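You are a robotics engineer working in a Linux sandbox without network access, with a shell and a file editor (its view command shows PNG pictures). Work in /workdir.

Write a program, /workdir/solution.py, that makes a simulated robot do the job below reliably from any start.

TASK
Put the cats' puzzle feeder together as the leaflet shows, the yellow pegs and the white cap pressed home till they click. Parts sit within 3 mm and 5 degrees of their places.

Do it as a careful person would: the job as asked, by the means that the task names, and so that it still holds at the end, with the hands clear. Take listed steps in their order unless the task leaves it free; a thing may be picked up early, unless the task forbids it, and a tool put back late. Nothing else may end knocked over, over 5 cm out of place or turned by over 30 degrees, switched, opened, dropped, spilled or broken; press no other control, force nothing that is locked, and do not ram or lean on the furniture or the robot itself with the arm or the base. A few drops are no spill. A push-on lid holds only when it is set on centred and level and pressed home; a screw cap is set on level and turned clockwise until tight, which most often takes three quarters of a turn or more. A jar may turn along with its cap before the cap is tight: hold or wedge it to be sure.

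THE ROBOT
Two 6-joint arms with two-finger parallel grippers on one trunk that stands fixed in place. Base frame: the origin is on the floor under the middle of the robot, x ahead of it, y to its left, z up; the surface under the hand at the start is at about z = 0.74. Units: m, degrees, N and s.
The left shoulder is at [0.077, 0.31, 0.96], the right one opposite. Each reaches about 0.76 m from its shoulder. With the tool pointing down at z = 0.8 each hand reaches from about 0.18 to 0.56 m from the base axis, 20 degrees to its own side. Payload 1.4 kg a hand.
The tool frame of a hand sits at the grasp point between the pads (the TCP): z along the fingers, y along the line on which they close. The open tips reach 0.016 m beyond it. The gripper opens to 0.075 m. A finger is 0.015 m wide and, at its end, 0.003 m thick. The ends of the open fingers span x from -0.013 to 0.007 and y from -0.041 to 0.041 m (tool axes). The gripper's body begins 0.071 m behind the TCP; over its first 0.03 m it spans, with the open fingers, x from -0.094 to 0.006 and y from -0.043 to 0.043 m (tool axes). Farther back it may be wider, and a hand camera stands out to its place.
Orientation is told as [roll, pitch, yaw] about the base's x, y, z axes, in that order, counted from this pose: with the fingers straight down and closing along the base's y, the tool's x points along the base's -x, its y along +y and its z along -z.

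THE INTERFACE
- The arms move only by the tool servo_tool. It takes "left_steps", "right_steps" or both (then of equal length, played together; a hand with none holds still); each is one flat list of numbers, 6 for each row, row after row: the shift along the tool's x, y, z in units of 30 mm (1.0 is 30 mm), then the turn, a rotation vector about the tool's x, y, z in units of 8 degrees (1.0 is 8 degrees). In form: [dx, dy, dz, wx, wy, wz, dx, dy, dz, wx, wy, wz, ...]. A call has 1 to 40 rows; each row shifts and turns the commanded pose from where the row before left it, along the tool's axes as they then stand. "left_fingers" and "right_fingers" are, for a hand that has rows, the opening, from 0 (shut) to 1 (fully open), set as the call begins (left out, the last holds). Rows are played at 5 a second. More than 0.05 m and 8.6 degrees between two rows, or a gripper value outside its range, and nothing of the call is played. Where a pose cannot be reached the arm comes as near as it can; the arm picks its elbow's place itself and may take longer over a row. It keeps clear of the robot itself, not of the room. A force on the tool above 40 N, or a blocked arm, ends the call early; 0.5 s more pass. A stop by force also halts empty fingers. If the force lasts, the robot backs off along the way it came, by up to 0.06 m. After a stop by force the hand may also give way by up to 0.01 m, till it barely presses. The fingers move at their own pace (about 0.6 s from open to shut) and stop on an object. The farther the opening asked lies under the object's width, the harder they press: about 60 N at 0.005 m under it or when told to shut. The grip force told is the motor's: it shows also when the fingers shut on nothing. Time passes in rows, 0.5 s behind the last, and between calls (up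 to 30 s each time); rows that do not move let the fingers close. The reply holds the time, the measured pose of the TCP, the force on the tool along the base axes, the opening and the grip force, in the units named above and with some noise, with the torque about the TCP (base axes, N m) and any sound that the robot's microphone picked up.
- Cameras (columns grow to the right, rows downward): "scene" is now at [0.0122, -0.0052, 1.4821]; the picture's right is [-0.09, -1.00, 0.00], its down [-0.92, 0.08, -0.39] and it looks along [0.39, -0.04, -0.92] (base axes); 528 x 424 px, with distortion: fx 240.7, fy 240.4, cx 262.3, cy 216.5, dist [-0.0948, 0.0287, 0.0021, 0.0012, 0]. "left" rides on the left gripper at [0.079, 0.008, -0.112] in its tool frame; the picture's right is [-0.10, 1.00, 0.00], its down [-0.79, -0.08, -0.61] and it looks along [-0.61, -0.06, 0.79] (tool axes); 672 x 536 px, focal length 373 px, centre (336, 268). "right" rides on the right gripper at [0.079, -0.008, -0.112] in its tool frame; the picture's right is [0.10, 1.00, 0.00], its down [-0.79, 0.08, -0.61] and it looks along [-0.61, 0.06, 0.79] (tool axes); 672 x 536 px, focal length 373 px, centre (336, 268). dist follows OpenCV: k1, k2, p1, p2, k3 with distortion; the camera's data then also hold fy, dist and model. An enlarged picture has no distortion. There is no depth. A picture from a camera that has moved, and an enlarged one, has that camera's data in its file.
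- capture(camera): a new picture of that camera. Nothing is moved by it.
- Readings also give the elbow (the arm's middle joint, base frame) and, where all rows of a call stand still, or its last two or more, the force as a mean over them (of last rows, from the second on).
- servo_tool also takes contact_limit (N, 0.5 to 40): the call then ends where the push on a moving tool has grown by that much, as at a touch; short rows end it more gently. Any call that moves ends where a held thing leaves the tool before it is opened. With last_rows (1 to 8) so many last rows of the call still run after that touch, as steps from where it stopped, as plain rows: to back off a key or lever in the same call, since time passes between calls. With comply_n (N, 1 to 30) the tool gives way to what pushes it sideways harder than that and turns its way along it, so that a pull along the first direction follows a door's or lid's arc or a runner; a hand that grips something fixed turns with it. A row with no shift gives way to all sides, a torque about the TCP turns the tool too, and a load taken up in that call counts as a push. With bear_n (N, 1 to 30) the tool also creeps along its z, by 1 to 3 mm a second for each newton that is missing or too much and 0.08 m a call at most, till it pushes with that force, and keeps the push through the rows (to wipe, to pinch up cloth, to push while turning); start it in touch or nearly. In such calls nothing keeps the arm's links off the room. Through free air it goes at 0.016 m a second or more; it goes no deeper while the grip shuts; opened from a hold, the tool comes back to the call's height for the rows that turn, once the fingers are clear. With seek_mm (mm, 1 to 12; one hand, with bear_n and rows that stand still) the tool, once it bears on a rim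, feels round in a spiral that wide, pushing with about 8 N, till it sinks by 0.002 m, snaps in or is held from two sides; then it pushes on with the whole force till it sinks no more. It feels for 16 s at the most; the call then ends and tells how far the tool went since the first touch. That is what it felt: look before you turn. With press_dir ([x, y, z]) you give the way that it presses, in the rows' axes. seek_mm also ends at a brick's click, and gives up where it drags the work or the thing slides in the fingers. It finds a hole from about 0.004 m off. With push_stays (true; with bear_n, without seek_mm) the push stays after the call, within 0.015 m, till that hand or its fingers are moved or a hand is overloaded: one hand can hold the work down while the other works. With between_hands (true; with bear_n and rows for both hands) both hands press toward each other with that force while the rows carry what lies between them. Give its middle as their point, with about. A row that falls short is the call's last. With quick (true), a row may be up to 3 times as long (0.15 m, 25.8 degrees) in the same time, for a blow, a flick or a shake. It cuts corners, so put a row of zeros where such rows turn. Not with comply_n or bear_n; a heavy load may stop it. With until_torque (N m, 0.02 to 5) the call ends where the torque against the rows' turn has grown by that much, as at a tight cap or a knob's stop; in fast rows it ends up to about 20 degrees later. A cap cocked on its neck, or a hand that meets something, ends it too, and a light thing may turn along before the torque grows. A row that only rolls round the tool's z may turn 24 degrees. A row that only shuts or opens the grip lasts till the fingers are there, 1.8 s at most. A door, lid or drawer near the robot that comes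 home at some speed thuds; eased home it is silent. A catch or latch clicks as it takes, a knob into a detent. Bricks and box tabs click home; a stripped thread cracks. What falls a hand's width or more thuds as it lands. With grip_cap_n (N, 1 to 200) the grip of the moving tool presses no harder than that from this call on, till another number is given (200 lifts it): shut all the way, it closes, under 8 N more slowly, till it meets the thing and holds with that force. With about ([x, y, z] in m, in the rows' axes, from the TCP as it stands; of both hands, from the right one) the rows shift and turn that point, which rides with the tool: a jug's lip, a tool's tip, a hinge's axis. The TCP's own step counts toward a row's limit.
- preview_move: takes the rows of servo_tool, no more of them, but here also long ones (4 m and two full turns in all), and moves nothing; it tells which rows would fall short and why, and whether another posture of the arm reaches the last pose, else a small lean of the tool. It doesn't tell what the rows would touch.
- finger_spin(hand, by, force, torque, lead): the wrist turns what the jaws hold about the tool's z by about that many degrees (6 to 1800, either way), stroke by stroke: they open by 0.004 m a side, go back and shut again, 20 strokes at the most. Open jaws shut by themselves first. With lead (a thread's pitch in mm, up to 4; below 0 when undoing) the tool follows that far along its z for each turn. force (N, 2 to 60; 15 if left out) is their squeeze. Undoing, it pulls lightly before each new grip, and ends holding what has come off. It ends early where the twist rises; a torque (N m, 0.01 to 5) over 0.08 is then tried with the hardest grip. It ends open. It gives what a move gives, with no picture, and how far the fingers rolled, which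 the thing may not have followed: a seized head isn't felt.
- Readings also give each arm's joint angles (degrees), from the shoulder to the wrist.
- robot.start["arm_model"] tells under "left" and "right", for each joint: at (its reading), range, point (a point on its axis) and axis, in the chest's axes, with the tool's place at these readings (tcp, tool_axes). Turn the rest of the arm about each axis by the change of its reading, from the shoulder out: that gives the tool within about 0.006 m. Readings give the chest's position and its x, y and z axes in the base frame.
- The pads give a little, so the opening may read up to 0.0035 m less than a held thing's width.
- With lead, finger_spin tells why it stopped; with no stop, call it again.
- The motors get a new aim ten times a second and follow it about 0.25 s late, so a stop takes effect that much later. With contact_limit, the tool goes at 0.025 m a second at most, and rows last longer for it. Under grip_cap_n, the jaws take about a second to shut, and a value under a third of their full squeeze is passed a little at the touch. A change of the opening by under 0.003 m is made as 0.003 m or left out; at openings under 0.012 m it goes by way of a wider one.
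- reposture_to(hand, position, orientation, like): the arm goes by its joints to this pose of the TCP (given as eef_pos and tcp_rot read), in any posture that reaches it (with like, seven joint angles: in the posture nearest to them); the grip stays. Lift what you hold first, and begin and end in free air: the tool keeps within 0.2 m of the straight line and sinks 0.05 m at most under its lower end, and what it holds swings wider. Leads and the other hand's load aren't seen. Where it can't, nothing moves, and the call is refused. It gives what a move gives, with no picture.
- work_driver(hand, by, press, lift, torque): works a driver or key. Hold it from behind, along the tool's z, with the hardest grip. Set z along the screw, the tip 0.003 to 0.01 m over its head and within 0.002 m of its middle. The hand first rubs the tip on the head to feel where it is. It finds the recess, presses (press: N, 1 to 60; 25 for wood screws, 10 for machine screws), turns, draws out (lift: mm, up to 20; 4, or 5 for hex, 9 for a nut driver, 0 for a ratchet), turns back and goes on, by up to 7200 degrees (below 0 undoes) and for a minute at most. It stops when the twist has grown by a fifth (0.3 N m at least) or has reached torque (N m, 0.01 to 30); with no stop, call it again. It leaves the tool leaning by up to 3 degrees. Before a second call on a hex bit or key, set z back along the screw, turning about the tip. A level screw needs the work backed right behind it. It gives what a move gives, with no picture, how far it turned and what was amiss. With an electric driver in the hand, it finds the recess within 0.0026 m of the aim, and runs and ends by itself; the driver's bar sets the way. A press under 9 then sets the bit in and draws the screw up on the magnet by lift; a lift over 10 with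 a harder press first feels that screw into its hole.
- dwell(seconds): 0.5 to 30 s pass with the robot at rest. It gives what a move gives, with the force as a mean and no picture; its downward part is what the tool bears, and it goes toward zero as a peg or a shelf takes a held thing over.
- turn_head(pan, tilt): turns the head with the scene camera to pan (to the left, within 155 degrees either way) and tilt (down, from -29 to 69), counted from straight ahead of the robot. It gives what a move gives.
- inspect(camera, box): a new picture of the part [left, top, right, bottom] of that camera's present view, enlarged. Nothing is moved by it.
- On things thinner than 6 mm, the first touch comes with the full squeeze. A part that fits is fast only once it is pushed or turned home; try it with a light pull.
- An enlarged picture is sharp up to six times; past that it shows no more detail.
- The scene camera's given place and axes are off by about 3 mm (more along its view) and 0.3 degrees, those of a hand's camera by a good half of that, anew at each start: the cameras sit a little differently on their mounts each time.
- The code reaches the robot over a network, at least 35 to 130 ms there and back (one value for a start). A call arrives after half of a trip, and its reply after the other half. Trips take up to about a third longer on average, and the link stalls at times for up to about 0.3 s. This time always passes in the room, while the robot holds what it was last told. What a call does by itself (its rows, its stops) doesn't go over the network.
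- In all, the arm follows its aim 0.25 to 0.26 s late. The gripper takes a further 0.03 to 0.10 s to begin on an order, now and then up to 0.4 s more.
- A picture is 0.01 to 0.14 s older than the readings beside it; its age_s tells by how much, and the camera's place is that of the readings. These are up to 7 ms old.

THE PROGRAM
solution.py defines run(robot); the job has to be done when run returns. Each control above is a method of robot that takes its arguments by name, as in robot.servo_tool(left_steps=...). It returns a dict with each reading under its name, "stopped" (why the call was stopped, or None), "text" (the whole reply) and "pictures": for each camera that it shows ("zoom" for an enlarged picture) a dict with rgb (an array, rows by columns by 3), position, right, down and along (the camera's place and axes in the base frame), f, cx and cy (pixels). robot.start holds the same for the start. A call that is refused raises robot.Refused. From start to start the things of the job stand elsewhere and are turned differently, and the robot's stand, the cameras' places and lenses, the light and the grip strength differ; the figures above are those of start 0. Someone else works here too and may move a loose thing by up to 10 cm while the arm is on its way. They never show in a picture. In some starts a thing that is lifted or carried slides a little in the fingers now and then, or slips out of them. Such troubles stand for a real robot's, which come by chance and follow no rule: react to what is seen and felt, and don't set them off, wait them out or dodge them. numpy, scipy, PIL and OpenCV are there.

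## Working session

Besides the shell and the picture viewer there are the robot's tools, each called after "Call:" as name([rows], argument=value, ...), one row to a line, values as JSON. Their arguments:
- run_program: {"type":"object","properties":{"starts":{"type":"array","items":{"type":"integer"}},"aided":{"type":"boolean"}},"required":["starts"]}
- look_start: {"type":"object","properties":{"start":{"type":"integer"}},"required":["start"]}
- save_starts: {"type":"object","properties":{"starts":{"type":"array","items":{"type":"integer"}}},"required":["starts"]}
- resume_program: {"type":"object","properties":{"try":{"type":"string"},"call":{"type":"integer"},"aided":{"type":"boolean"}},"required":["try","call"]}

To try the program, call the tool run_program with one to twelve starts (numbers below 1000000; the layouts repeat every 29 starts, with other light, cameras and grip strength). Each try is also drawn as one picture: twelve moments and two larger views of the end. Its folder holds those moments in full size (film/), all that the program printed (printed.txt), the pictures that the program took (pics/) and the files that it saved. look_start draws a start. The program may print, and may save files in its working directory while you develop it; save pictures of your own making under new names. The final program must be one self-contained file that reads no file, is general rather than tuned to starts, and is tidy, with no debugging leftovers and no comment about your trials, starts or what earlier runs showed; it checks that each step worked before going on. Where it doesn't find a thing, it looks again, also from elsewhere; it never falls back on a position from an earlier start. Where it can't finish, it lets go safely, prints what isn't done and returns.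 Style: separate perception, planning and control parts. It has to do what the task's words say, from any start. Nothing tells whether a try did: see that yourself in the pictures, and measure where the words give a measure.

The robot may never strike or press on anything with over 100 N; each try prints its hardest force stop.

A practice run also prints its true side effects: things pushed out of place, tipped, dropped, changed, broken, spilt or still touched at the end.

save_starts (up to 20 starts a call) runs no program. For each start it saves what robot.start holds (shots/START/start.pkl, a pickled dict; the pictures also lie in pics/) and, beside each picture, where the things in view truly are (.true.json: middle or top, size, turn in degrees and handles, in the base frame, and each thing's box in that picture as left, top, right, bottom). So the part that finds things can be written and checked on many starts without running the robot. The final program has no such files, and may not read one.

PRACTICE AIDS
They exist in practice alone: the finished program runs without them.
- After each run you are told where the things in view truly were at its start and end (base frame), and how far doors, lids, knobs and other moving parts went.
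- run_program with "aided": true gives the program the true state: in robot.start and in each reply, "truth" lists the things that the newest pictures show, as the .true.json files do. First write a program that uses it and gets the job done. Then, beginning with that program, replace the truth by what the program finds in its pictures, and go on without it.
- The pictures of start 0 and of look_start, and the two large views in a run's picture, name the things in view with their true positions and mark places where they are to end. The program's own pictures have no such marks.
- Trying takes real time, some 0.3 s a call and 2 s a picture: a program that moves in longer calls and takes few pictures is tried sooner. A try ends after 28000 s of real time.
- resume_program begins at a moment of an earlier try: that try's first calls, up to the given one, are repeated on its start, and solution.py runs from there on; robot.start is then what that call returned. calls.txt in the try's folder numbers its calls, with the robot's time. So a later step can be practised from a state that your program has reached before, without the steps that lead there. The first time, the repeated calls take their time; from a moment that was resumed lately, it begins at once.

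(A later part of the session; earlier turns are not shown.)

View /workdir/v/m.png

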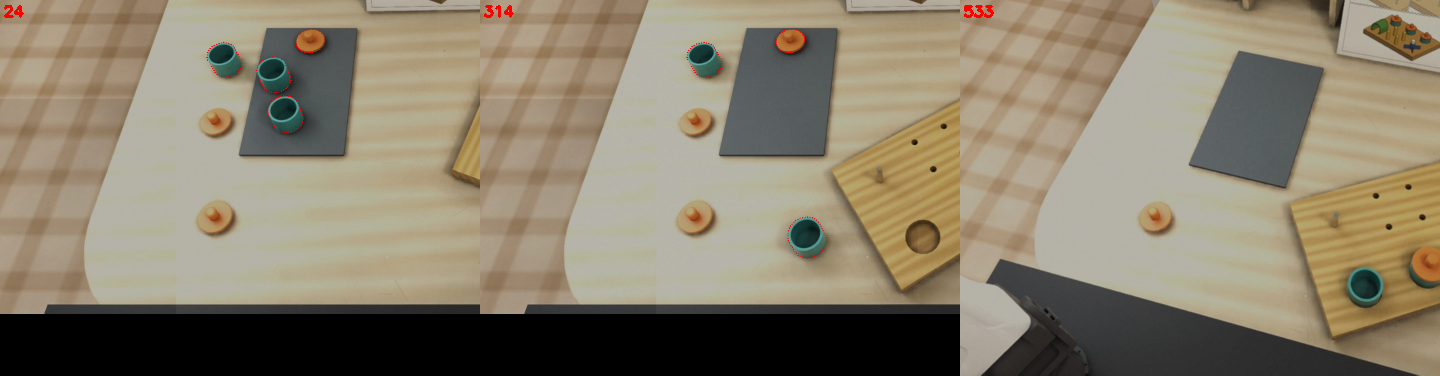

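```bash
cd /workdir && sed -n 1,90p src/c_things.py | grep -n -v "^$" | sed -n 5,80p | cut -c1-170; sed -n '/^def hsv/,/^class View/p' src/d_vision.py; sed -n '/^def likeness/,/^def /p;/^def white_balance/,/^def /p' src/d_vision.py | head -40; sed -n '/^def stands_out/,/^class Scene/p' src/e_finding.py
```

```text
6:    a = (np.arange(count) + 0.5) * 2 * np.pi / count
7:    return np.c_[middle[0] + radius * np.cos(a), middle[1] + radius * np.sin(a), np.full(count, z)]
10:def lathe(*profile, middle=(0, 0), count=32):
11:    """A convex round piece from (radius, height) pairs in millimetres."""
12:    return np.vstack([ring(r / 1000, z / 1000, count, middle) for r, z in profile])
15:def prism(corners, half_length):
16:    """A convex piece from (x, z) corners in millimetres, drawn out along y."""
17:    return np.array([(x, y, z) for x, z in corners for y in (-half_length, half_length)]) / 1000
20:def surface_points(pieces, spacing):
21:    """Points all over the faces of convex pieces, about that far apart, with the pieces' corners."""
22:    points = []
23:    for piece in pieces:
24:        for a, b, c in piece[ConvexHull(piece).simplices]:
25:            count = int(max(np.linalg.norm(b - a), np.linalg.norm(c - a), np.linalg.norm(c - b)) / spacing * 1.5) + 1
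26:            i, j = np.tril_indices(count + 1)
27:            points.append(a + np.outer(count - i, b - a) / count + np.outer(j, c - a) / count)
28:    points = np.vstack(list(pieces) + points)
29:    return points[np.unique(np.rint(points / spacing), axis=0, return_index=True)[1]]
32:def tunnel_pieces():
33:    arc = np.radians(np.linspace(0, 180, 13))
34:    wall = [[(r * np.cos(a), 2.5 + r * np.sin(a)) for r in (23.2, 26.5)] for a in arc]
35:    pieces = [prism(a + b, 28) for a, b in zip(wall[:-1], wall[1:])]
36:    for s in (1, -1):
37:        pieces.append(prism([(s * x, z) for x in (23.2, 26.5) for z in (-17, 2.5)], 28))
38:        pieces.append(prism([(s * x, z) for x, z in ((17.5, -17), (26.5, -17), (17.5, -12), (23.2, -8))], 28))
39:    return pieces + [lathe((1.8, -29), (3.5, -27), (3.5, -17), middle=(s * 0.0215, 0), count=16) for s in (1, -1)]
42:def spinner_pieces():
43:    paddle = np.vstack([block((-38, -1, -13.5), (38, 1, 2.6)), block((-37, -2, -13.5), (37, 2, 2.6)),
44:                        block((-37, -1, -14.5), (37, 1, 3.6))])
45:    return [lathe((11.1, -14.5), (11.1, 14.5)), paddle, paddle @ rot(Z, 90)]
48:@dataclass(eq=False)
49:class Kind:
50:    """A sort of part. Its frame lies in the middle of its bounding box, with z up as it sits on the feeder."""
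51:    name: str
52:    pieces: list  # convex pieces
53:    colour: tuple  # hue, hue tolerance, least saturation; None for white
54:    area: float  # the least area that it shows
55:    depth: float  # how far it goes in or on
56:    capture: float  # from how far off its chamfers lead it in
57:    clicks: bool = False
58:    rims: tuple = ()  # circles: radius, height, facing up (1) or down (-1), darker (1) or lighter (-1) within
59:    period: int = 0  # the turn about z after which it looks the same; 0 for round parts
61:    def __post_init__(self):
62:        self.skin = surface_points(self.pieces, 0.003)
63:        self.faces = [np.unique(ConvexHull(piece).equations.round(7), axis=0) for piece in self.pieces]
64:        self.radius = np.linalg.norm(self.skin, axis=1).max()
65:        self.bottom = self.skin[:, 2].min()
68:CUP = Kind("cup", [lathe((21.5, -18), (23, -16.5), (23, 18))], (180, 22, 0.42), 16e-4, 0.014, 0.002,
69:           rims=((0.0197, 0.018, 1, 1),))
70:LID = Kind("lid", [lathe((18, -14.5), (19.5, -7.2)), lathe((24, -7.2), (24, -4.3), (23, -3.4)),
71:                   lathe((7.5, -4), (7.3, 12), (5, 14.5))], (21, 7, 0.46), 12e-4, 0.0075, 0.002)
72:TUNNEL = Kind("tunnel", tunnel_pieces(), (102, 28, 0.35), 12e-4, 0.012, 0.002, period=180)
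73:PEG = Kind("peg", [lathe((3.3, -29), (4.5, -27), (4.5, -17)), lathe((8, -17), (7.2, 26.8), (5.2, 29))],
74:           (49, 7, 0.58), 5e-4, 0.012, 0.0015, clicks=True)
75:SPINNER = Kind("spinner", spinner_pieces(), (219, 20, 0.45), 12e-4, 0.040, 0.002,
76:               rims=((0.0046, 0.014, 1, 1), (0.0046, -0.014, -1, 1)), period=90)
77:CAP = Kind("cap", [lathe((9, -9), (9, 7), (8.4, 8.4), (7, 9))], None, 2e-4, 0.010, 0.0015, clicks=True,
78:           rims=((0.0043, -0.009, -1, 1), (0.009, -0.009, -1, -1), (0.0085, 0.0083, 1, -1)))
79:KINDS = (CUP, LID, TUNNEL, PEG, SPINNER, CAP)
81:# The board's frame lies under its middle, with x along the row of wells.
82:BOARD_HALF, BOARD_TOP = np.array([0.15, 0.10]), 0.026
83:WELLS = [(-0.09, 0.055), (0.0, 0.055), (0.09, 0.055)]
84:PEG_HOLES = [(-0.028, -0.022), (0.024, -0.022), (-0.028, -0.074), (0.024, -0.074)]
85:TUNNEL_HOLES = [(-0.1215, -0.048), (-0.0785, -0.048)]
86:AXLE = (0.098, -0.048)
87:WELL_RADIUS, PEG_HOLE_RADIUS, TUNNEL_HOLE_RADIUS = 0.0237, 0.00475, 0.00395
88:AXLE_PIECE = lathe((4, 26), (4, 65), (3, 66), middle=AXLE, count=16)
89:BOARD_PIECE = box_corners((*-BOARD_HALF, 0), (*BOARD_HALF, BOARD_TOP))
def hsv(rgb):
    """Hue (degrees), saturation and value."""
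    return np.moveaxis(cv2.cvtColor(np.float32(rgb).reshape(1, -1, 3), cv2.COLOR_RGB2HSV).reshape(rgb.shape), -1, 0)


def hue_near(hue, middle, tolerance):
    return ramp(np.abs(wrap(hue - middle)), tolerance + 2, tolerance - 2)


def likeness(kind, colours):
    """How much colours (hue, saturation and value) look like a kind of part, from 0 to 1."""
    hue, saturation, value = colours
    if kind.colour is None:
        return ramp(saturation, 0.23, 0.13) * ramp(value, 0.42, 0.52)
    middle, tolerance, least = kind.colour
    like = hue_near(hue, middle, tolerance) * ramp(saturation, least - 0.08, least + 0.08)
    if kind is CUP:  # its glossy wall mirrors the wood
        like = np.maximum(like, hue_near(hue, 150, 35) * ramp(saturation, 0.16, 0.26) * ramp(hue, 100, 150))
    if kind is LID:  # in yellow light it takes the rack's hue, and stays stronger
        like = np.maximum(like, hue_near(hue, 27, 6) * ramp(saturation, 0.62, 0.70))
    if kind is PEG:  # in the shade it turns toward orange, and stays stronger than any wood
        like = np.maximum(like, hue_near(hue, 43, 9) * ramp(saturation, 0.68, 0.76))
    return like * ramp(value, 0.03, 0.07)


@dataclass
class Edges:
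    """Points on a model's edges, their normals in a picture, and how far off the picture's edges were found."""
    view: View
    points: np.ndarray
    normals: np.ndarray
    offsets: np.ndarray
    weights: np.ndarray
    outer: np.ndarray  # which of them bound the thing against its background
    trust: float = 1.0  # how much they count in a fit

    def jacobian(self, origin):
        """The change of the points' places along their normals for a twist about the origin."""
        x, y, z = self.view.local(self.points).T
        nx, ny = self.normals.T
        g = (self.view.f / z)[:, None] * np.c_[nx, ny, -(nx * x + ny * y) / z] @ self.view.camera[:3, :3].T
        return np.c_[g, np.cross(self.points - origin, g)]

    def agreement(self, tolerance):
        """How many of the points have an edge close by."""
        return np.sum(self.weights * ramp(np.abs(self.offsets), 1.5 * tolerance, 0.5 * tolerance))


def silhouette(view, pieces, spacing):
    """Points on the outline of a union of convex pieces, with the outward normals in the picture."""
    points, normals, owners, fences = [], [], [], []
    for index, piece in enumerate(pieces):
        pixels = view.project(piece)
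        order = cv2.convexHull(np.float32(pixels), returnPoints=False)[:, 0]
        corners, sides = pixels[order], pixels[np.roll(order, -1)] - pixels[order]
        lengths = np.maximum(np.linalg.norm(sides, axis=1), 1e-6)
        outward = np.c_[sides[:, 1], -sides[:, 0]] / lengths[:, None]
        fences.append((outward, np.sum(outward * corners, 1)))
        ends = np.cumsum(lengths)
        along = np.arange(spacing / 2, ends[-1], max(spacing, ends[-1] / 400))
        side = np.searchsorted(ends, along)
        share = (1 - (ends[side] - along) / lengths[side])[:, None]
        points.append(piece[order[side]] * (1 - share) + piece[np.roll(order, -1)[side]] * share)
        normals.append(outward[side])
        owners.append(np.full(len(side), index))
    points, normals, owners = np.vstack(points), np.vstack(normals), np.concatenate(owners)
    probes = view.project(points) + 1.5 * normals
    free = np.ones(len(points), bool)
    for index, (outward, limit) in enumerate(fences):
        free &= (owners == index) | ((probes @ outward.T - limit).max(1) > 0)
    return points[free], normals[free]


def curve_normals(view, points, tangents, outward):
    """The normals in the picture of a curve's points, on the side that the outward directions point to."""
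    pixels = view.project(points)
    along = unit(view.project(points + 1e-4 * tangents) - pixels)
    normals = np.c_[along[:, 1], -along[:, 0]]
    return normals * np.sign(np.sum(normals * (view.project(points + 1e-4 * outward) - pixels), 1))[:, None]


def circle(view, frame, middle, radius, spacing):
    """Points on a level circle of a frame, with the outward normals in the picture."""
    count = int(np.clip(2 * np.pi * radius * view.scale(apply(frame, middle)) / spacing, 12, 48))
    spokes = ring(1, 0, count) @ frame[:3, :3].T
    points = apply(frame, middle) + radius * spokes
    return points, curve_normals(view, points, np.cross(frame[:3, 2], spokes), spokes)


STRIDE = 0.5  # pixels between the samples across an edge


def find_edges(view, points, normals, reach, hidden, strength, outer=False):
    """Searches along each normal for the best edge; strength rates the places on the colour profiles."""
    reach = max(reach, 1.5)
    pixels = view.project(points)
    clear = view.local(points)[:, 2] > 0.03
    for along in (-3, 0, 3):
        clear &= ~view.lookup(hidden, pixels + along * normals)
    points, normals, pixels = points[clear], normals[clear], pixels[clear]
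    if not len(points):
        return Edges(view, points, normals, np.zeros(0), np.zeros(0), np.zeros(0, bool))
    steps = np.arange(-np.ceil(reach / STRIDE) - 7, np.ceil(reach / STRIDE) + 8) * STRIDE
    places = pixels[:, None] + steps[:, None] * normals[:, None]
    tangents = np.c_[-normals[:, 1], normals[:, 0]][:, None]
    profiles = sum(view.colours(places + side * tangents) for side in (-1, 0, 1)) / 3
    rating = strength(profiles) * ~view.lookup(hidden, places)
    best = 6 + np.argmax((rating * (1 - 0.4 * (steps / (reach + 1)) ** 2))[:, 6:-6], 1)
    rows = np.arange(len(best))
    for _ in range(2):
        best = np.clip(best + np.sign(rating[rows, best + 1] - rating[rows, best - 1]).astype(int)
                       * (np.maximum(rating[rows, best + 1], rating[rows, best - 1]) > rating[rows, best]),
                       5, len(steps) - 6)
    before, peak, after = (rating[rows, best + k] for k in (-1, 0, 1))
    fine = np.clip((after - before) / np.maximum(2 * (2 * peak - before - after), 1e-9), -1, 1)
    weights = ramp(peak, 0.3, 1.0) * (peak >= np.maximum(before, after))
    return Edges(view, points, normals, steps[best] + fine * STRIDE, weights, np.full(len(points), outer))


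def slope(profiles):
    return gaussian_filter1d(profiles, 1.2, axis=1, order=1) / STRIDE


def beside(values, pixels):
    """Profile values that many pixels farther out."""
    index = np.clip(np.arange(values.shape[1]) + int(round(pixels / STRIDE)), 0, values.shape[1] - 1)
    return values[:, index]


def contrast(profiles, shading=1.0):
    """How fast the colour changes along the profiles; changes of brightness alone count by the given share."""
    change = slope(np.log(profiles + 0.05))
    brightness = change.mean(2)
    return np.hypot(1.5 * np.linalg.norm(change - brightness[..., None], axis=2), 1.7 * shading * brightness)


def outline_strength(kind):
    """Rates edges, and the higher where they have the kind's colour within and another without."""
    def strength(profiles):
        like = likeness(kind, hsv(profiles))
        within = np.maximum(beside(like, -2), beside(like, -3))
        without = np.minimum(beside(like, 2), beside(like, 3))
        if kind is CAP:  # its sides take on the colour of what it stands on
            return contrast(profiles, 0.7) / 0.025 * (0.6 + 0.4 * within) * (1 - 0.5 * without)
        return contrast(profiles, 0.35) / 0.04 * (0.3 + 0.7 * within) * (1 - 0.9 * without)
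    return strength


def hollow_strength(profiles):
    """Rates edges that are darker within."""
    brightness = profiles.mean(2)
    return slope(brightness) / (brightness.mean(1, keepdims=True) + 0.02) / 0.05


def board_rim_strength(profiles):
    """Rates edges that have the board's top within, and its shaded side or something paler without."""
    hue, saturation, _ = hsv(profiles)
    wood = beside(hue_near(hue, 39, 9) * ramp(saturation, 0.36, 0.46), -2.5)
    return contrast(profiles) / 0.06 * wood * np.maximum(ramp(-slope(saturation), 0.005, 0.03),
                                                         ramp(-hollow_strength(profiles), 0.7, 1.5))


def part_edges(view, part, reach, hidden):
    """A part's outline and openings, measured in a picture; reach is in metres."""
    scale = view.scale(part.position)
    spacing = max(2.5, 0.0015 * scale)
    points, normals = silhouette(view, part.pieces(), spacing)
    shown = (points - part.foot) @ part.pose[:3, 2] > part.sunk - 0.0003
    found = [find_edges(view, points[shown], normals[shown], reach * scale, hidden, outline_strength(part.kind), True)]
    for radius, z, facing, darker in part.kind.rims:
        in_sight = facing * part.pose[:3, 2] @ unit(view.eye - apply(part.pose, (0, 0, z))) > 0.3
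        if in_sight and (darker > 0 or not part.shaded):
            found.append(find_edges(view, *circle(view, part.pose, (0, 0, z), radius, spacing),
                                    min(reach, 0.5 * radius) * scale, hidden,
                                    lambda profiles: darker * hollow_strength(profiles)))
    return found


def refine(start, measure, spread, reaches, expected=None):
    """Fits a pose to edges.

    measure(pose, reach) gives a list of Edges; spread is the covariance of the twist by which the pose may differ
    from the expected one. Returns the pose, its covariance, and the last edges.
    """
    current, expected = start, start if expected is None else expected
    prior = np.zeros((7, 7))
    prior[:6, :6], prior[6, 6] = np.linalg.inv(spread), 1 / 0.35 ** 2  # the last unknown: outlines that seem too fat
    information = prior
    for reach in reaches:
        found = [e for e in measure(current, reach) if len(e.points)]
        if not found:
            break
        jacobian = np.vstack([np.c_[e.jacobian(current[:3, 3]), e.outer] for e in found])
        offsets = np.concatenate([e.offsets for e in found])
        weights = np.concatenate([e.weights * e.trust for e in found])
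        width = np.concatenate([np.full(len(e.points), max(0.6, 0.35 * reach * e.view.scale(e.points.mean(0))))
                                for e in found])
        weights = weights / (0.7 * width) ** 2 / max(1.0, weights.sum() / 40)
        pull = prior @ np.r_[twist_between(current, expected), 0]
        step = np.zeros(7)
        for softness in (4, 2, 1, 1):
            robust = weights / (1 + ((offsets - jacobian @ step) / (softness * width)) ** 2) ** 2
            information = prior + jacobian.T @ (robust[:, None] * jacobian)
            step = np.linalg.solve(information, pull + jacobian.T @ (robust * offsets))
        current = nudged(current, step[:6])
    return current, np.linalg.inv(information)[:6, :6], measure(current, reaches[-1])


def spread_of(shift, angle):
    """A twist's covariance from its scatter along each axis, in metres and degrees."""
    return np.diag(np.r_[np.broadcast_to(shift, 3), np.radians(np.broadcast_to(angle, 3))] ** 2)


def agreement(edges, tolerance=0.0006):
    """How many model points have an edge close by, and how many were looked at; each counts by its trust."""
    seen = [e for e in edges if len(e.points)]
    return (sum(e.trust * e.agreement(max(0.9, tolerance * e.view.scale(e.points.mean(0)))) for e in seen),
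            sum(e.trust * len(e.points) for e in seen))


def white_balance(pixels):
    """The gains that give the table's wood, which most of these pixels show, its neutral colour."""
    pixels = pixels[pixels.sum(1) >= np.percentile(pixels.sum(1), 25)].astype(float) + 0.004
    return TABLE_COLOUR / np.median(pixels / pixels[:, :1], 0) / np.median(pixels[:, 0])


def hsv(rgb):
def likeness(kind, colours):
    """How much colours (hue, saturation and value) look like a kind of part, from 0 to 1."""
    hue, saturation, value = colours
    if kind.colour is None:
        return ramp(saturation, 0.23, 0.13) * ramp(value, 0.42, 0.52)
    middle, tolerance, least = kind.colour
    like = hue_near(hue, middle, tolerance) * ramp(saturation, least - 0.08, least + 0.08)
    if kind is CUP:  # its glossy wall mirrors the wood
        like = np.maximum(like, hue_near(hue, 150, 35) * ramp(saturation, 0.16, 0.26) * ramp(hue, 100, 150))
    if kind is LID:  # in yellow light it takes the rack's hue, and stays stronger
        like = np.maximum(like, hue_near(hue, 27, 6) * ramp(saturation, 0.62, 0.70))
    if kind is PEG:  # in the shade it turns toward orange, and stays stronger than any wood
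        like = np.maximum(like, hue_near(hue, 43, 9) * ramp(saturation, 0.68, 0.76))
    return like * ramp(value, 0.03, 0.07)


@dataclass
class Edges:
    """Points on a model's edges, their normals in a picture, and how far off the picture's edges were found."""
    view: View
    points: np.ndarray
    normals: np.ndarray
    offsets: np.ndarray
    weights: np.ndarray
    outer: np.ndarray  # which of them bound the thing against its background
    trust: float = 1.0  # how much they count in a fit

    def jacobian(self, origin):
        """The change of the points' places along their normals for a twist about the origin."""
        x, y, z = self.view.local(self.points).T
        nx, ny = self.normals.T
        g = (self.view.f / z)[:, None] * np.c_[nx, ny, -(nx * x + ny * y) / z] @ self.view.camera[:3, :3].T
        return np.c_[g, np.cross(self.points - origin, g)]
def stands_out(view, colours):
    """How much each pixel is paler or brighter than its surroundings, from 0 to 1: glare on the table isn't."""
    size = 2 * int(0.03 * view.scale(view.on_level(view.centre, TABLE))) + 1
    _, saturation, value = colours
    usual = [cv2.medianBlur(np.uint8(np.clip(c, 0, 1) * 255), min(size, 151)) / 255 for c in (saturation, value)]
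    return np.maximum(ramp(usual[0] - saturation, 0.03, 0.07), ramp(value - usual[1], 0.12, 0.2))


def find_parts(view, kinds, ignored, supports):
    """The loose parts of these kinds that a picture shows outside the ignored pixels."""
    colours = hsv(view.rgb)
    likes = {kind: likeness(kind, colours) * ~ignored for kind in KINDS}
    patches = {kind: cv2.erode(np.uint8(likes[kind] > 0.6), np.ones((3, 3))) > 0 for kind in KINDS if kind is not CAP}
    parts = []
    for kind in kinds:
        others = ignored | np.any([patch for other, patch in patches.items() if other is not kind], 0)
        if kind is CAP:  # gleams on the other parts are white, too
            others |= view.cover([piece for part in parts for piece in part.pieces()], 2)
            likes[kind] *= stands_out(view, colours)
        parts += find_kind(view, kind, likes[kind] * ~others, others, supports)
    return parts


def find_kind(view, kind, like, others, supports):
    """Explains the patches of a kind's colour by parts, the largest patch first."""
    parts, unexplained = [], cv2.morphologyEx(np.uint8(like > 0.5), cv2.MORPH_OPEN, np.ones((3, 3)))
    for _ in range(12):
        count, labels, stats, middles = cv2.connectedComponentsWithStats(unexplained)
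        if count < 2:
            break
        patch = 1 + np.argmax(stats[1:, cv2.CC_STAT_AREA])
        spot = view.on_level(middles[patch], TABLE + 0.015)
        if stats[patch, cv2.CC_STAT_AREA] < (0.5 if kind is CAP else 0.25) * kind.area * view.scale(spot) ** 2:
            break
        reach = np.clip(stats[patch, 2:4].max() / view.scale(spot) / 2 - 0.3 * kind.radius, 0.012, 0.08)
        near, window = view.crop(spot, 1.4 * kind.radius + reach + 0.01)
        ranked = match(near, kind, [pose(turned, spot) for turned in likely_turns(kind)],
                       colour_evidence(kind, like[window], others[window]), reach)
        part = max((fit_loose(near, kind, guess, like[window], others[window], supports) for guess in varied(kind, ranked)),
                   key=lambda p: p.score - 0.0004 * p.tilt * (kind is not PEG))
        covered = near.cover(part.pieces(), 2)
        if VERBOSE: print('  cand', kind.name, (part.position * 1000).round(), round(part.tilt), round(part.score, 2), round(unexplained[window][covered].sum() / kind.area / view.scale(spot) ** 2, 2))  #dbg
        if part.score > 0.5 and unexplained[window][covered].sum() > 0.3 * kind.area * view.scale(spot) ** 2:
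            parts.append(part)
            like[window][covered] = unexplained[window][covered] = 0
            others[window] |= near.cover(part.pieces())
        else:
            unexplained[labels == patch] = 0
    return parts


@dataclass
class Scene:
```

```bash
cd /workdir && wc -l src/*.py && cat src/c_things.py && cat src/d_vision.py
```

```text
   121 src/a_geometry.py
   101 src/b_robot.py
   176 src/c_things.py
   327 src/d_vision.py
   444 src/e_finding.py
   203 src/f_hands.py
   619 src/g_planning.py
   632 src/h_control.py
  2623 total
# ======================================================================================================================
# Models: the feeder and its parts
# ======================================================================================================================

def ring(radius, z, count=32, middle=(0, 0)):
    a = (np.arange(count) + 0.5) * 2 * np.pi / count
    return np.c_[middle[0] + radius * np.cos(a), middle[1] + radius * np.sin(a), np.full(count, z)]


def lathe(*profile, middle=(0, 0), count=32):
    """A convex round piece from (radius, height) pairs in millimetres."""
    return np.vstack([ring(r / 1000, z / 1000, count, middle) for r, z in profile])


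def prism(corners, half_length):
    """A convex piece from (x, z) corners in millimetres, drawn out along y."""
    return np.array([(x, y, z) for x, z in corners for y in (-half_length, half_length)]) / 1000


def surface_points(pieces, spacing):
    """Points all over the faces of convex pieces, about that far apart, with the pieces' corners."""
    points = []
    for piece in pieces:
        for a, b, c in piece[ConvexHull(piece).simplices]:
            count = int(max(np.linalg.norm(b - a), np.linalg.norm(c - a), np.linalg.norm(c - b)) / spacing * 1.5) + 1
            i, j = np.tril_indices(count + 1)
            points.append(a + np.outer(count - i, b - a) / count + np.outer(j, c - a) / count)
    points = np.vstack(list(pieces) + points)
    return points[np.unique(np.rint(points / spacing), axis=0, return_index=True)[1]]


def tunnel_pieces():
    arc = np.radians(np.linspace(0, 180, 13))
    wall = [[(r * np.cos(a), 2.5 + r * np.sin(a)) for r in (23.2, 26.5)] for a in arc]
    pieces = [prism(a + b, 28) for a, b in zip(wall[:-1], wall[1:])]
    for s in (1, -1):
        pieces.append(prism([(s * x, z) for x in (23.2, 26.5) for z in (-17, 2.5)], 28))
        pieces.append(prism([(s * x, z) for x, z in ((17.5, -17), (26.5, -17), (17.5, -12), (23.2, -8))], 28))
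    return pieces + [lathe((1.8, -29), (3.5, -27), (3.5, -17), middle=(s * 0.0215, 0), count=16) for s in (1, -1)]


def spinner_pieces():
    paddle = np.vstack([block((-38, -1, -13.5), (38, 1, 2.6)), block((-37, -2, -13.5), (37, 2, 2.6)),
                        block((-37, -1, -14.5), (37, 1, 3.6))])
    return [lathe((11.1, -14.5), (11.1, 14.5)), paddle, paddle @ rot(Z, 90)]


@dataclass(eq=False)
class Kind:
    """A sort of part. Its frame lies in the middle of its bounding box, with z up as it sits on the feeder."""
    name: str
    pieces: list  # convex pieces
    colour: tuple  # hue, hue tolerance, least saturation; None for white
    area: float  # the least area that it shows
    depth: float  # how far it goes in or on
    capture: float  # from how far off its chamfers lead it in
    clicks: bool = False
    rims: tuple = ()  # circles: radius, height, facing up (1) or down (-1), darker (1) or lighter (-1) within
    period: int = 0  # the turn about z after which it looks the same; 0 for round parts

    def __post_init__(self):
        self.skin = surface_points(self.pieces, 0.003)
        self.faces = [np.unique(ConvexHull(piece).equations.round(7), axis=0) for piece in self.pieces]
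        self.radius = np.linalg.norm(self.skin, axis=1).max()
        self.bottom = self.skin[:, 2].min()


CUP = Kind("cup", [lathe((21.5, -18), (23, -16.5), (23, 18))], (180, 22, 0.42), 16e-4, 0.014, 0.002,
           rims=((0.0197, 0.018, 1, 1),))
LID = Kind("lid", [lathe((18, -14.5), (19.5, -7.2)), lathe((24, -7.2), (24, -4.3), (23, -3.4)),
                   lathe((7.5, -4), (7.3, 12), (5, 14.5))], (21, 7, 0.46), 12e-4, 0.0075, 0.002)
TUNNEL = Kind("tunnel", tunnel_pieces(), (102, 28, 0.35), 12e-4, 0.012, 0.002, period=180)
PEG = Kind("peg", [lathe((3.3, -29), (4.5, -27), (4.5, -17)), lathe((8, -17), (7.2, 26.8), (5.2, 29))],
           (49, 7, 0.58), 5e-4, 0.012, 0.0015, clicks=True)
SPINNER = Kind("spinner", spinner_pieces(), (219, 20, 0.45), 12e-4, 0.040, 0.002,
               rims=((0.0046, 0.014, 1, 1), (0.0046, -0.014, -1, 1)), period=90)
CAP = Kind("cap", [lathe((9, -9), (9, 7), (8.4, 8.4), (7, 9))], None, 2e-4, 0.010, 0.0015, clicks=True,
           rims=((0.0043, -0.009, -1, 1), (0.009, -0.009, -1, -1), (0.0085, 0.0083, 1, -1)))
KINDS = (CUP, LID, TUNNEL, PEG, SPINNER, CAP)

# The board's frame lies under its middle, with x along the row of wells.
BOARD_HALF, BOARD_TOP = np.array([0.15, 0.10]), 0.026
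WELLS = [(-0.09, 0.055), (0.0, 0.055), (0.09, 0.055)]
PEG_HOLES = [(-0.028, -0.022), (0.024, -0.022), (-0.028, -0.074), (0.024, -0.074)]
TUNNEL_HOLES = [(-0.1215, -0.048), (-0.0785, -0.048)]
AXLE = (0.098, -0.048)
WELL_RADIUS, PEG_HOLE_RADIUS, TUNNEL_HOLE_RADIUS = 0.0237, 0.00475, 0.00395
AXLE_PIECE = lathe((4, 26), (4, 65), (3, 66), middle=AXLE, count=16)
BOARD_PIECE = box_corners((*-BOARD_HALF, 0), (*BOARD_HALF, BOARD_TOP))

# The trays that the parts come on; the larger one bears a rack for the pegs and a stand for the tunnel.
TABLE = 0.74
CUP_TRAY = [block((-125, -80, 0), (125, 80, 6))]
SPINNER_TRAY = [block((-125, -85, 0), (125, 85, 6)), block((-110, 37, 6), (110, 65, 20)),
                block((50, -72, 6), (110, 2, 20))]


@dataclass(eq=False)
class Part:
    """A part at a pose."""
    kind: Kind
    pose: np.ndarray
    score: float = 1.0
    sunk: float = -1.0  # how much of its foot is hidden in a hole
    shaded: bool = False  # between the fingers, none of its faces is bright

    @property
    def position(self):
        return self.pose[:3, 3]

    @property
    def tilt(self):
        return angle_between(self.pose[:3, 2], Z)

    @property
    def foot(self):
        return apply(self.pose, self.kind.bottom * Z)

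    @property
    def entry(self):
        """Where the foot of a part that is seated so begins to go in."""
        return self.foot + self.kind.depth * Z

    def pieces(self):
        return [apply(self.pose, piece) for piece in self.kind.pieces]

    def skin(self):
        return apply(self.pose, self.kind.skin)

    def within(self, frame):
        """The same part, with its pose taken as relative to that frame."""
        return replace(self, pose=frame @ self.pose)


def seats(kind, middles, z, yaw=0):
    sunk = -1 if kind in (SPINNER, CAP) else kind.depth
    return [Part(kind, pose(rot(Z, yaw), (*middle, z)), sunk=sunk) for middle in middles]


# Where the parts end, in the board's frame and in the leaflet's order.
SEATS = (seats(CUP, WELLS, 0.030) + seats(LID, WELLS, 0.055) + seats(TUNNEL, [np.mean(TUNNEL_HOLES, 0)], 0.043)
         + seats(PEG, PEG_HOLES, 0.043) + seats(SPINNER, [AXLE], 0.0405, 45) + seats(CAP, [AXLE], 0.065))


def turn_apart(kind, a, b):
    """The angle between two orientations of a part, its symmetry allowed for."""
    if not kind.period:
        return angle_between(a[:3, 2], b[:3, 2])
    return min(gap(a, b @ pose(rot(Z, yaw)))[1] for yaw in range(0, 360, kind.period))


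def spun(tilts, step, end=360):
    return [rot(Z, yaw) @ tilt for tilt in tilts for yaw in range(0, end, step)]


def resting_turns(kind):
    """The orientations in which a part rests on a flat top."""
    upright, flipped = [np.eye(3)], [rot(X, 180)]
    if kind is PEG:
        return spun([rot(X, 90)], 12)
    if kind is SPINNER:
        return spun(upright, 10, 90) + spun([rot(X, 90) @ rot(Z, 45), rot(X, 157) @ rot(Z, 45)], 20)
    if kind is TUNNEL:
        return spun([rot(X, 23), rot(X, 90), rot(Y, 90)], 15)
    if kind is LID:
        return upright + spun([rot(X, 132)], 30)
    return upright + flipped + spun([rot(X, 90)], 15)


def likely_turns(kind):
    """The orientations in which a part may be found: also standing in holes, or propped on an edge."""
    others = {PEG: [np.eye(3)], TUNNEL: spun([np.eye(3), rot(X, 180)], 15, 180), LID: spun([rot(X, 17)], 30),
              SPINNER: spun([rot(X, 180)], 10, 90)}
    return resting_turns(kind) + others.get(kind, [])


# ======================================================================================================================
# Perception: pictures, colours and edges
# ======================================================================================================================

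TABLE_COLOUR = np.array([0.70, 0.64, 0.515])  # the table's wood under neutral light


@dataclass(eq=False)
class View:
    """A picture without distortion (colours from 0 to 1), with its camera's pose, focal length and centre."""
    rgb: np.ndarray
    camera: np.ndarray
    f: float
    centre: np.ndarray

    @classmethod
    def of(cls, picture, camera, gains=(1, 1, 1)):
        rgb = cv2.GaussianBlur(picture["rgb"].astype(np.float32) * np.float32(gains) / 255, (0, 0), 0.6)
        return cls(rgb, camera, picture["f"], np.array([picture["cx"], picture["cy"]]) - 0.5)

    @property
    def size(self):
        return np.array(self.rgb.shape[1::-1])

    @property
    def eye(self):
        return self.camera[:3, 3]

    def local(self, points):
        return (np.asarray(points, float) - self.eye) @ self.camera[:3, :3]

    def project(self, points):
        q = self.local(points)
        return self.centre + self.f * q[..., :2] / np.maximum(q[..., 2:], 0.004)

    def scale(self, point):
        """Pixels per metre at a point."""
        return self.f / max(self.local(point)[2], 0.02)

    def rays(self, pixels):
        xy = (np.asarray(pixels, float) - self.centre) / self.f
        return np.concatenate([xy, np.ones_like(xy[..., :1])], -1) @ self.camera[:3, :3].T

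    def on_level(self, pixels, z):
        """Where the rays through these pixels meet the level z."""
        rays = self.rays(pixels)
        return self.eye + rays * ((z - self.eye[2]) / rays[..., 2:])

    def inside(self, pixels, border=0):
        return np.all((pixels >= border) & (pixels <= self.size - 1 - border), -1)

    def colours(self, pixels):
        grid = np.float32(pixels).reshape(-1, pixels.shape[-2], 2)
        return cv2.remap(self.rgb, grid, None, cv2.INTER_LINEAR, borderMode=cv2.BORDER_REPLICATE).reshape(
            *pixels.shape[:-1], 3)

    def cover(self, pieces, grow=0):
        """The mask of the pixels that these convex pieces cover, grown by so many pixels."""
        mask = np.zeros(self.size[::-1], np.uint8)
        for piece in pieces:
            if self.local(piece)[:, 2].max() > 0.02:
                hull = cv2.convexHull(np.int32(np.clip(self.project(piece), -2e4, 2e4) * 8))
                cv2.fillConvexPoly(mask, hull, 1, shift=3)
                if grow:
                    cv2.polylines(mask, [hull], True, 1, 2 * int(round(grow)) + 1, shift=3)
        return mask > 0

    def lookup(self, mask, pixels):
        """A mask's values at pixels; what lies outside the picture counts as set."""
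        x, y = np.moveaxis(np.clip(np.rint(pixels).astype(int), 0, self.size - 1), -1, 0)
        return mask[y, x] | ~self.inside(pixels)

    def crop(self, point, radius):
        """The part of the view round a point, and its window in the picture."""
        middle, half = self.project(point), radius * self.scale(point)
        low = np.clip(np.floor(middle - half), 0, self.size - 8).astype(int)
        high = np.clip(np.ceil(middle + half), low + 8, self.size).astype(int)
        window = np.s_[low[1]:high[1], low[0]:high[0]]
        return View(self.rgb[window], self.camera, self.f, self.centre - low), window

    def ground(self, z):
        """Where each pixel's ray meets the level z."""
        return self.on_level(np.stack(np.meshgrid(*map(np.arange, self.size)), -1), z)


def camera_pose(picture):
    return pose(np.stack([picture["right"], picture["down"], picture["along"]], 1), picture["position"])


def stitch(tiles, f=1100):
    """One picture from enlarged tiles of one camera."""
    lows = np.array([(-t["cx"] / t["f"], -t["cy"] / t["f"]) for t in tiles])
    highs = lows + [np.array(t["rgb"].shape[1::-1]) / t["f"] for t in tiles]
    centre, (width, height) = -lows.min(0) * f, ((highs.max(0) - lows.min(0)) * f).astype(int)
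    rgb = np.zeros((height, width, 3), np.uint8)
    for tile, low in zip(tiles, lows):
        placing = np.c_[np.eye(2) * f / tile["f"], centre + low * f]
        cv2.warpAffine(tile["rgb"], placing, (width, height), rgb, cv2.INTER_LINEAR, cv2.BORDER_TRANSPARENT)
    return dict(tiles[0], rgb=rgb, f=f, cx=centre[0], cy=centre[1])


def white_balance(pixels):
    """The gains that give the table's wood, which most of these pixels show, its neutral colour."""
    pixels = pixels[pixels.sum(1) >= np.percentile(pixels.sum(1), 25)].astype(float) + 0.004
    return TABLE_COLOUR / np.median(pixels / pixels[:, :1], 0) / np.median(pixels[:, 0])


def hsv(rgb):
    """Hue (degrees), saturation and value."""
    return np.moveaxis(cv2.cvtColor(np.float32(rgb).reshape(1, -1, 3), cv2.COLOR_RGB2HSV).reshape(rgb.shape), -1, 0)


def hue_near(hue, middle, tolerance):
    return ramp(np.abs(wrap(hue - middle)), tolerance + 2, tolerance - 2)


def likeness(kind, colours):
    """How much colours (hue, saturation and value) look like a kind of part, from 0 to 1."""
    hue, saturation, value = colours
    if kind.colour is None:
        return ramp(saturation, 0.23, 0.13) * ramp(value, 0.42, 0.52)
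    middle, tolerance, least = kind.colour
    like = hue_near(hue, middle, tolerance) * ramp(saturation, least - 0.08, least + 0.08)
    if kind is CUP:  # its glossy wall mirrors the wood
        like = np.maximum(like, hue_near(hue, 150, 35) * ramp(saturation, 0.16, 0.26) * ramp(hue, 100, 150))
    if kind is LID:  # in yellow light it takes the rack's hue, and stays stronger
        like = np.maximum(like, hue_near(hue, 27, 6) * ramp(saturation, 0.62, 0.70))
    if kind is PEG:  # in the shade it turns toward orange, and stays stronger than any wood
        like = np.maximum(like, hue_near(hue, 43, 9) * ramp(saturation, 0.68, 0.76))
    return like * ramp(value, 0.03, 0.07)


@dataclass
class Edges:
    """Points on a model's edges, their normals in a picture, and how far off the picture's edges were found."""
    view: View
    points: np.ndarray
    normals: np.ndarray
    offsets: np.ndarray
    weights: np.ndarray
    outer: np.ndarray  # which of them bound the thing against its background
    trust: float = 1.0  # how much they count in a fit

    def jacobian(self, origin):
        """The change of the points' places along their normals for a twist about the origin."""
        x, y, z = self.view.local(self.points).T
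        nx, ny = self.normals.T
        g = (self.view.f / z)[:, None] * np.c_[nx, ny, -(nx * x + ny * y) / z] @ self.view.camera[:3, :3].T
        return np.c_[g, np.cross(self.points - origin, g)]

    def agreement(self, tolerance):
        """How many of the points have an edge close by."""
        return np.sum(self.weights * ramp(np.abs(self.offsets), 1.5 * tolerance, 0.5 * tolerance))


def silhouette(view, pieces, spacing):
    """Points on the outline of a union of convex pieces, with the outward normals in the picture."""
    points, normals, owners, fences = [], [], [], []
    for index, piece in enumerate(pieces):
        pixels = view.project(piece)
        order = cv2.convexHull(np.float32(pixels), returnPoints=False)[:, 0]
        corners, sides = pixels[order], pixels[np.roll(order, -1)] - pixels[order]
        lengths = np.maximum(np.linalg.norm(sides, axis=1), 1e-6)
        outward = np.c_[sides[:, 1], -sides[:, 0]] / lengths[:, None]
        fences.append((outward, np.sum(outward * corners, 1)))
        ends = np.cumsum(lengths)
        along = np.arange(spacing / 2, ends[-1], max(spacing, ends[-1] / 400))
        side = np.searchsorted(ends, along)
        share = (1 - (ends[side] - along) / lengths[side])[:, None]
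        points.append(piece[order[side]] * (1 - share) + piece[np.roll(order, -1)[side]] * share)
        normals.append(outward[side])
        owners.append(np.full(len(side), index))
    points, normals, owners = np.vstack(points), np.vstack(normals), np.concatenate(owners)
    probes = view.project(points) + 1.5 * normals
    free = np.ones(len(points), bool)
    for index, (outward, limit) in enumerate(fences):
        free &= (owners == index) | ((probes @ outward.T - limit).max(1) > 0)
    return points[free], normals[free]


def curve_normals(view, points, tangents, outward):
    """The normals in the picture of a curve's points, on the side that the outward directions point to."""
    pixels = view.project(points)
    along = unit(view.project(points + 1e-4 * tangents) - pixels)
    normals = np.c_[along[:, 1], -along[:, 0]]
    return normals * np.sign(np.sum(normals * (view.project(points + 1e-4 * outward) - pixels), 1))[:, None]


def circle(view, frame, middle, radius, spacing):
    """Points on a level circle of a frame, with the outward normals in the picture."""
    count = int(np.clip(2 * np.pi * radius * view.scale(apply(frame, middle)) / spacing, 12, 48))
    spokes = ring(1, 0, count) @ frame[:3, :3].T
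    points = apply(frame, middle) + radius * spokes
    return points, curve_normals(view, points, np.cross(frame[:3, 2], spokes), spokes)


STRIDE = 0.5  # pixels between the samples across an edge


def find_edges(view, points, normals, reach, hidden, strength, outer=False):
    """Searches along each normal for the best edge; strength rates the places on the colour profiles."""
    reach = max(reach, 1.5)
    pixels = view.project(points)
    clear = view.local(points)[:, 2] > 0.03
    for along in (-3, 0, 3):
        clear &= ~view.lookup(hidden, pixels + along * normals)
    points, normals, pixels = points[clear], normals[clear], pixels[clear]
    if not len(points):
        return Edges(view, points, normals, np.zeros(0), np.zeros(0), np.zeros(0, bool))
    steps = np.arange(-np.ceil(reach / STRIDE) - 7, np.ceil(reach / STRIDE) + 8) * STRIDE
    places = pixels[:, None] + steps[:, None] * normals[:, None]
    tangents = np.c_[-normals[:, 1], normals[:, 0]][:, None]
    profiles = sum(view.colours(places + side * tangents) for side in (-1, 0, 1)) / 3
    rating = strength(profiles) * ~view.lookup(hidden, places)
    best = 6 + np.argmax((rating * (1 - 0.4 * (steps / (reach + 1)) ** 2))[:, 6:-6], 1)
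    rows = np.arange(len(best))
    for _ in range(2):
        best = np.clip(best + np.sign(rating[rows, best + 1] - rating[rows, best - 1]).astype(int)
                       * (np.maximum(rating[rows, best + 1], rating[rows, best - 1]) > rating[rows, best]),
                       5, len(steps) - 6)
    before, peak, after = (rating[rows, best + k] for k in (-1, 0, 1))
    fine = np.clip((after - before) / np.maximum(2 * (2 * peak - before - after), 1e-9), -1, 1)
    weights = ramp(peak, 0.3, 1.0) * (peak >= np.maximum(before, after))
    return Edges(view, points, normals, steps[best] + fine * STRIDE, weights, np.full(len(points), outer))


def slope(profiles):
    return gaussian_filter1d(profiles, 1.2, axis=1, order=1) / STRIDE


def beside(values, pixels):
    """Profile values that many pixels farther out."""
    index = np.clip(np.arange(values.shape[1]) + int(round(pixels / STRIDE)), 0, values.shape[1] - 1)
    return values[:, index]


def contrast(profiles, shading=1.0):
    """How fast the colour changes along the profiles; changes of brightness alone count by the given share."""
    change = slope(np.log(profiles + 0.05))
    brightness = change.mean(2)
    return np.hypot(1.5 * np.linalg.norm(change - brightness[..., None], axis=2), 1.7 * shading * brightness)


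def outline_strength(kind):
    """Rates edges, and the higher where they have the kind's colour within and another without."""
    def strength(profiles):
        like = likeness(kind, hsv(profiles))
        within = np.maximum(beside(like, -2), beside(like, -3))
        without = np.minimum(beside(like, 2), beside(like, 3))
        if kind is CAP:  # its sides take on the colour of what it stands on
            return contrast(profiles, 0.7) / 0.025 * (0.6 + 0.4 * within) * (1 - 0.5 * without)
        return contrast(profiles, 0.35) / 0.04 * (0.3 + 0.7 * within) * (1 - 0.9 * without)
    return strength


def hollow_strength(profiles):
    """Rates edges that are darker within."""
    brightness = profiles.mean(2)
    return slope(brightness) / (brightness.mean(1, keepdims=True) + 0.02) / 0.05


def board_rim_strength(profiles):
    """Rates edges that have the board's top within, and its shaded side or something paler without."""
    hue, saturation, _ = hsv(profiles)
    wood = beside(hue_near(hue, 39, 9) * ramp(saturation, 0.36, 0.46), -2.5)
    return contrast(profiles) / 0.06 * wood * np.maximum(ramp(-slope(saturation), 0.005, 0.03),
                                                         ramp(-hollow_strength(profiles), 0.7, 1.5))


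def part_edges(view, part, reach, hidden):
    """A part's outline and openings, measured in a picture; reach is in metres."""
    scale = view.scale(part.position)
    spacing = max(2.5, 0.0015 * scale)
    points, normals = silhouette(view, part.pieces(), spacing)
    shown = (points - part.foot) @ part.pose[:3, 2] > part.sunk - 0.0003
    found = [find_edges(view, points[shown], normals[shown], reach * scale, hidden, outline_strength(part.kind), True)]
    for radius, z, facing, darker in part.kind.rims:
        in_sight = facing * part.pose[:3, 2] @ unit(view.eye - apply(part.pose, (0, 0, z))) > 0.3
        if in_sight and (darker > 0 or not part.shaded):
            found.append(find_edges(view, *circle(view, part.pose, (0, 0, z), radius, spacing),
                                    min(reach, 0.5 * radius) * scale, hidden,
                                    lambda profiles: darker * hollow_strength(profiles)))
    return found


def refine(start, measure, spread, reaches, expected=None):
    """Fits a pose to edges.

    measure(pose, reach) gives a list of Edges; spread is the covariance of the twist by which the pose may differ
    from the expected one. Returns the pose, its covariance, and the last edges.
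    """
    current, expected = start, start if expected is None else expected
    prior = np.zeros((7, 7))
    prior[:6, :6], prior[6, 6] = np.linalg.inv(spread), 1 / 0.35 ** 2  # the last unknown: outlines that seem too fat
    information = prior
    for reach in reaches:
        found = [e for e in measure(current, reach) if len(e.points)]
        if not found:
            break
        jacobian = np.vstack([np.c_[e.jacobian(current[:3, 3]), e.outer] for e in found])
        offsets = np.concatenate([e.offsets for e in found])
        weights = np.concatenate([e.weights * e.trust for e in found])
        width = np.concatenate([np.full(len(e.points), max(0.6, 0.35 * reach * e.view.scale(e.points.mean(0))))
                                for e in found])
        weights = weights / (0.7 * width) ** 2 / max(1.0, weights.sum() / 40)
        pull = prior @ np.r_[twist_between(current, expected), 0]
        step = np.zeros(7)
        for softness in (4, 2, 1, 1):
            robust = weights / (1 + ((offsets - jacobian @ step) / (softness * width)) ** 2) ** 2
            information = prior + jacobian.T @ (robust[:, None] * jacobian)
            step = np.linalg.solve(information, pull + jacobian.T @ (robust * offsets))
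        current = nudged(current, step[:6])
    return current, np.linalg.inv(information)[:6, :6], measure(current, reaches[-1])


def spread_of(shift, angle):
    """A twist's covariance from its scatter along each axis, in metres and degrees."""
    return np.diag(np.r_[np.broadcast_to(shift, 3), np.radians(np.broadcast_to(angle, 3))] ** 2)


def agreement(edges, tolerance=0.0006):
    """How many model points have an edge close by, and how many were looked at; each counts by its trust."""
    seen = [e for e in edges if len(e.points)]
    return (sum(e.trust * e.agreement(max(0.9, tolerance * e.view.scale(e.points.mean(0)))) for e in seen),
            sum(e.trust * len(e.points) for e in seen))
```

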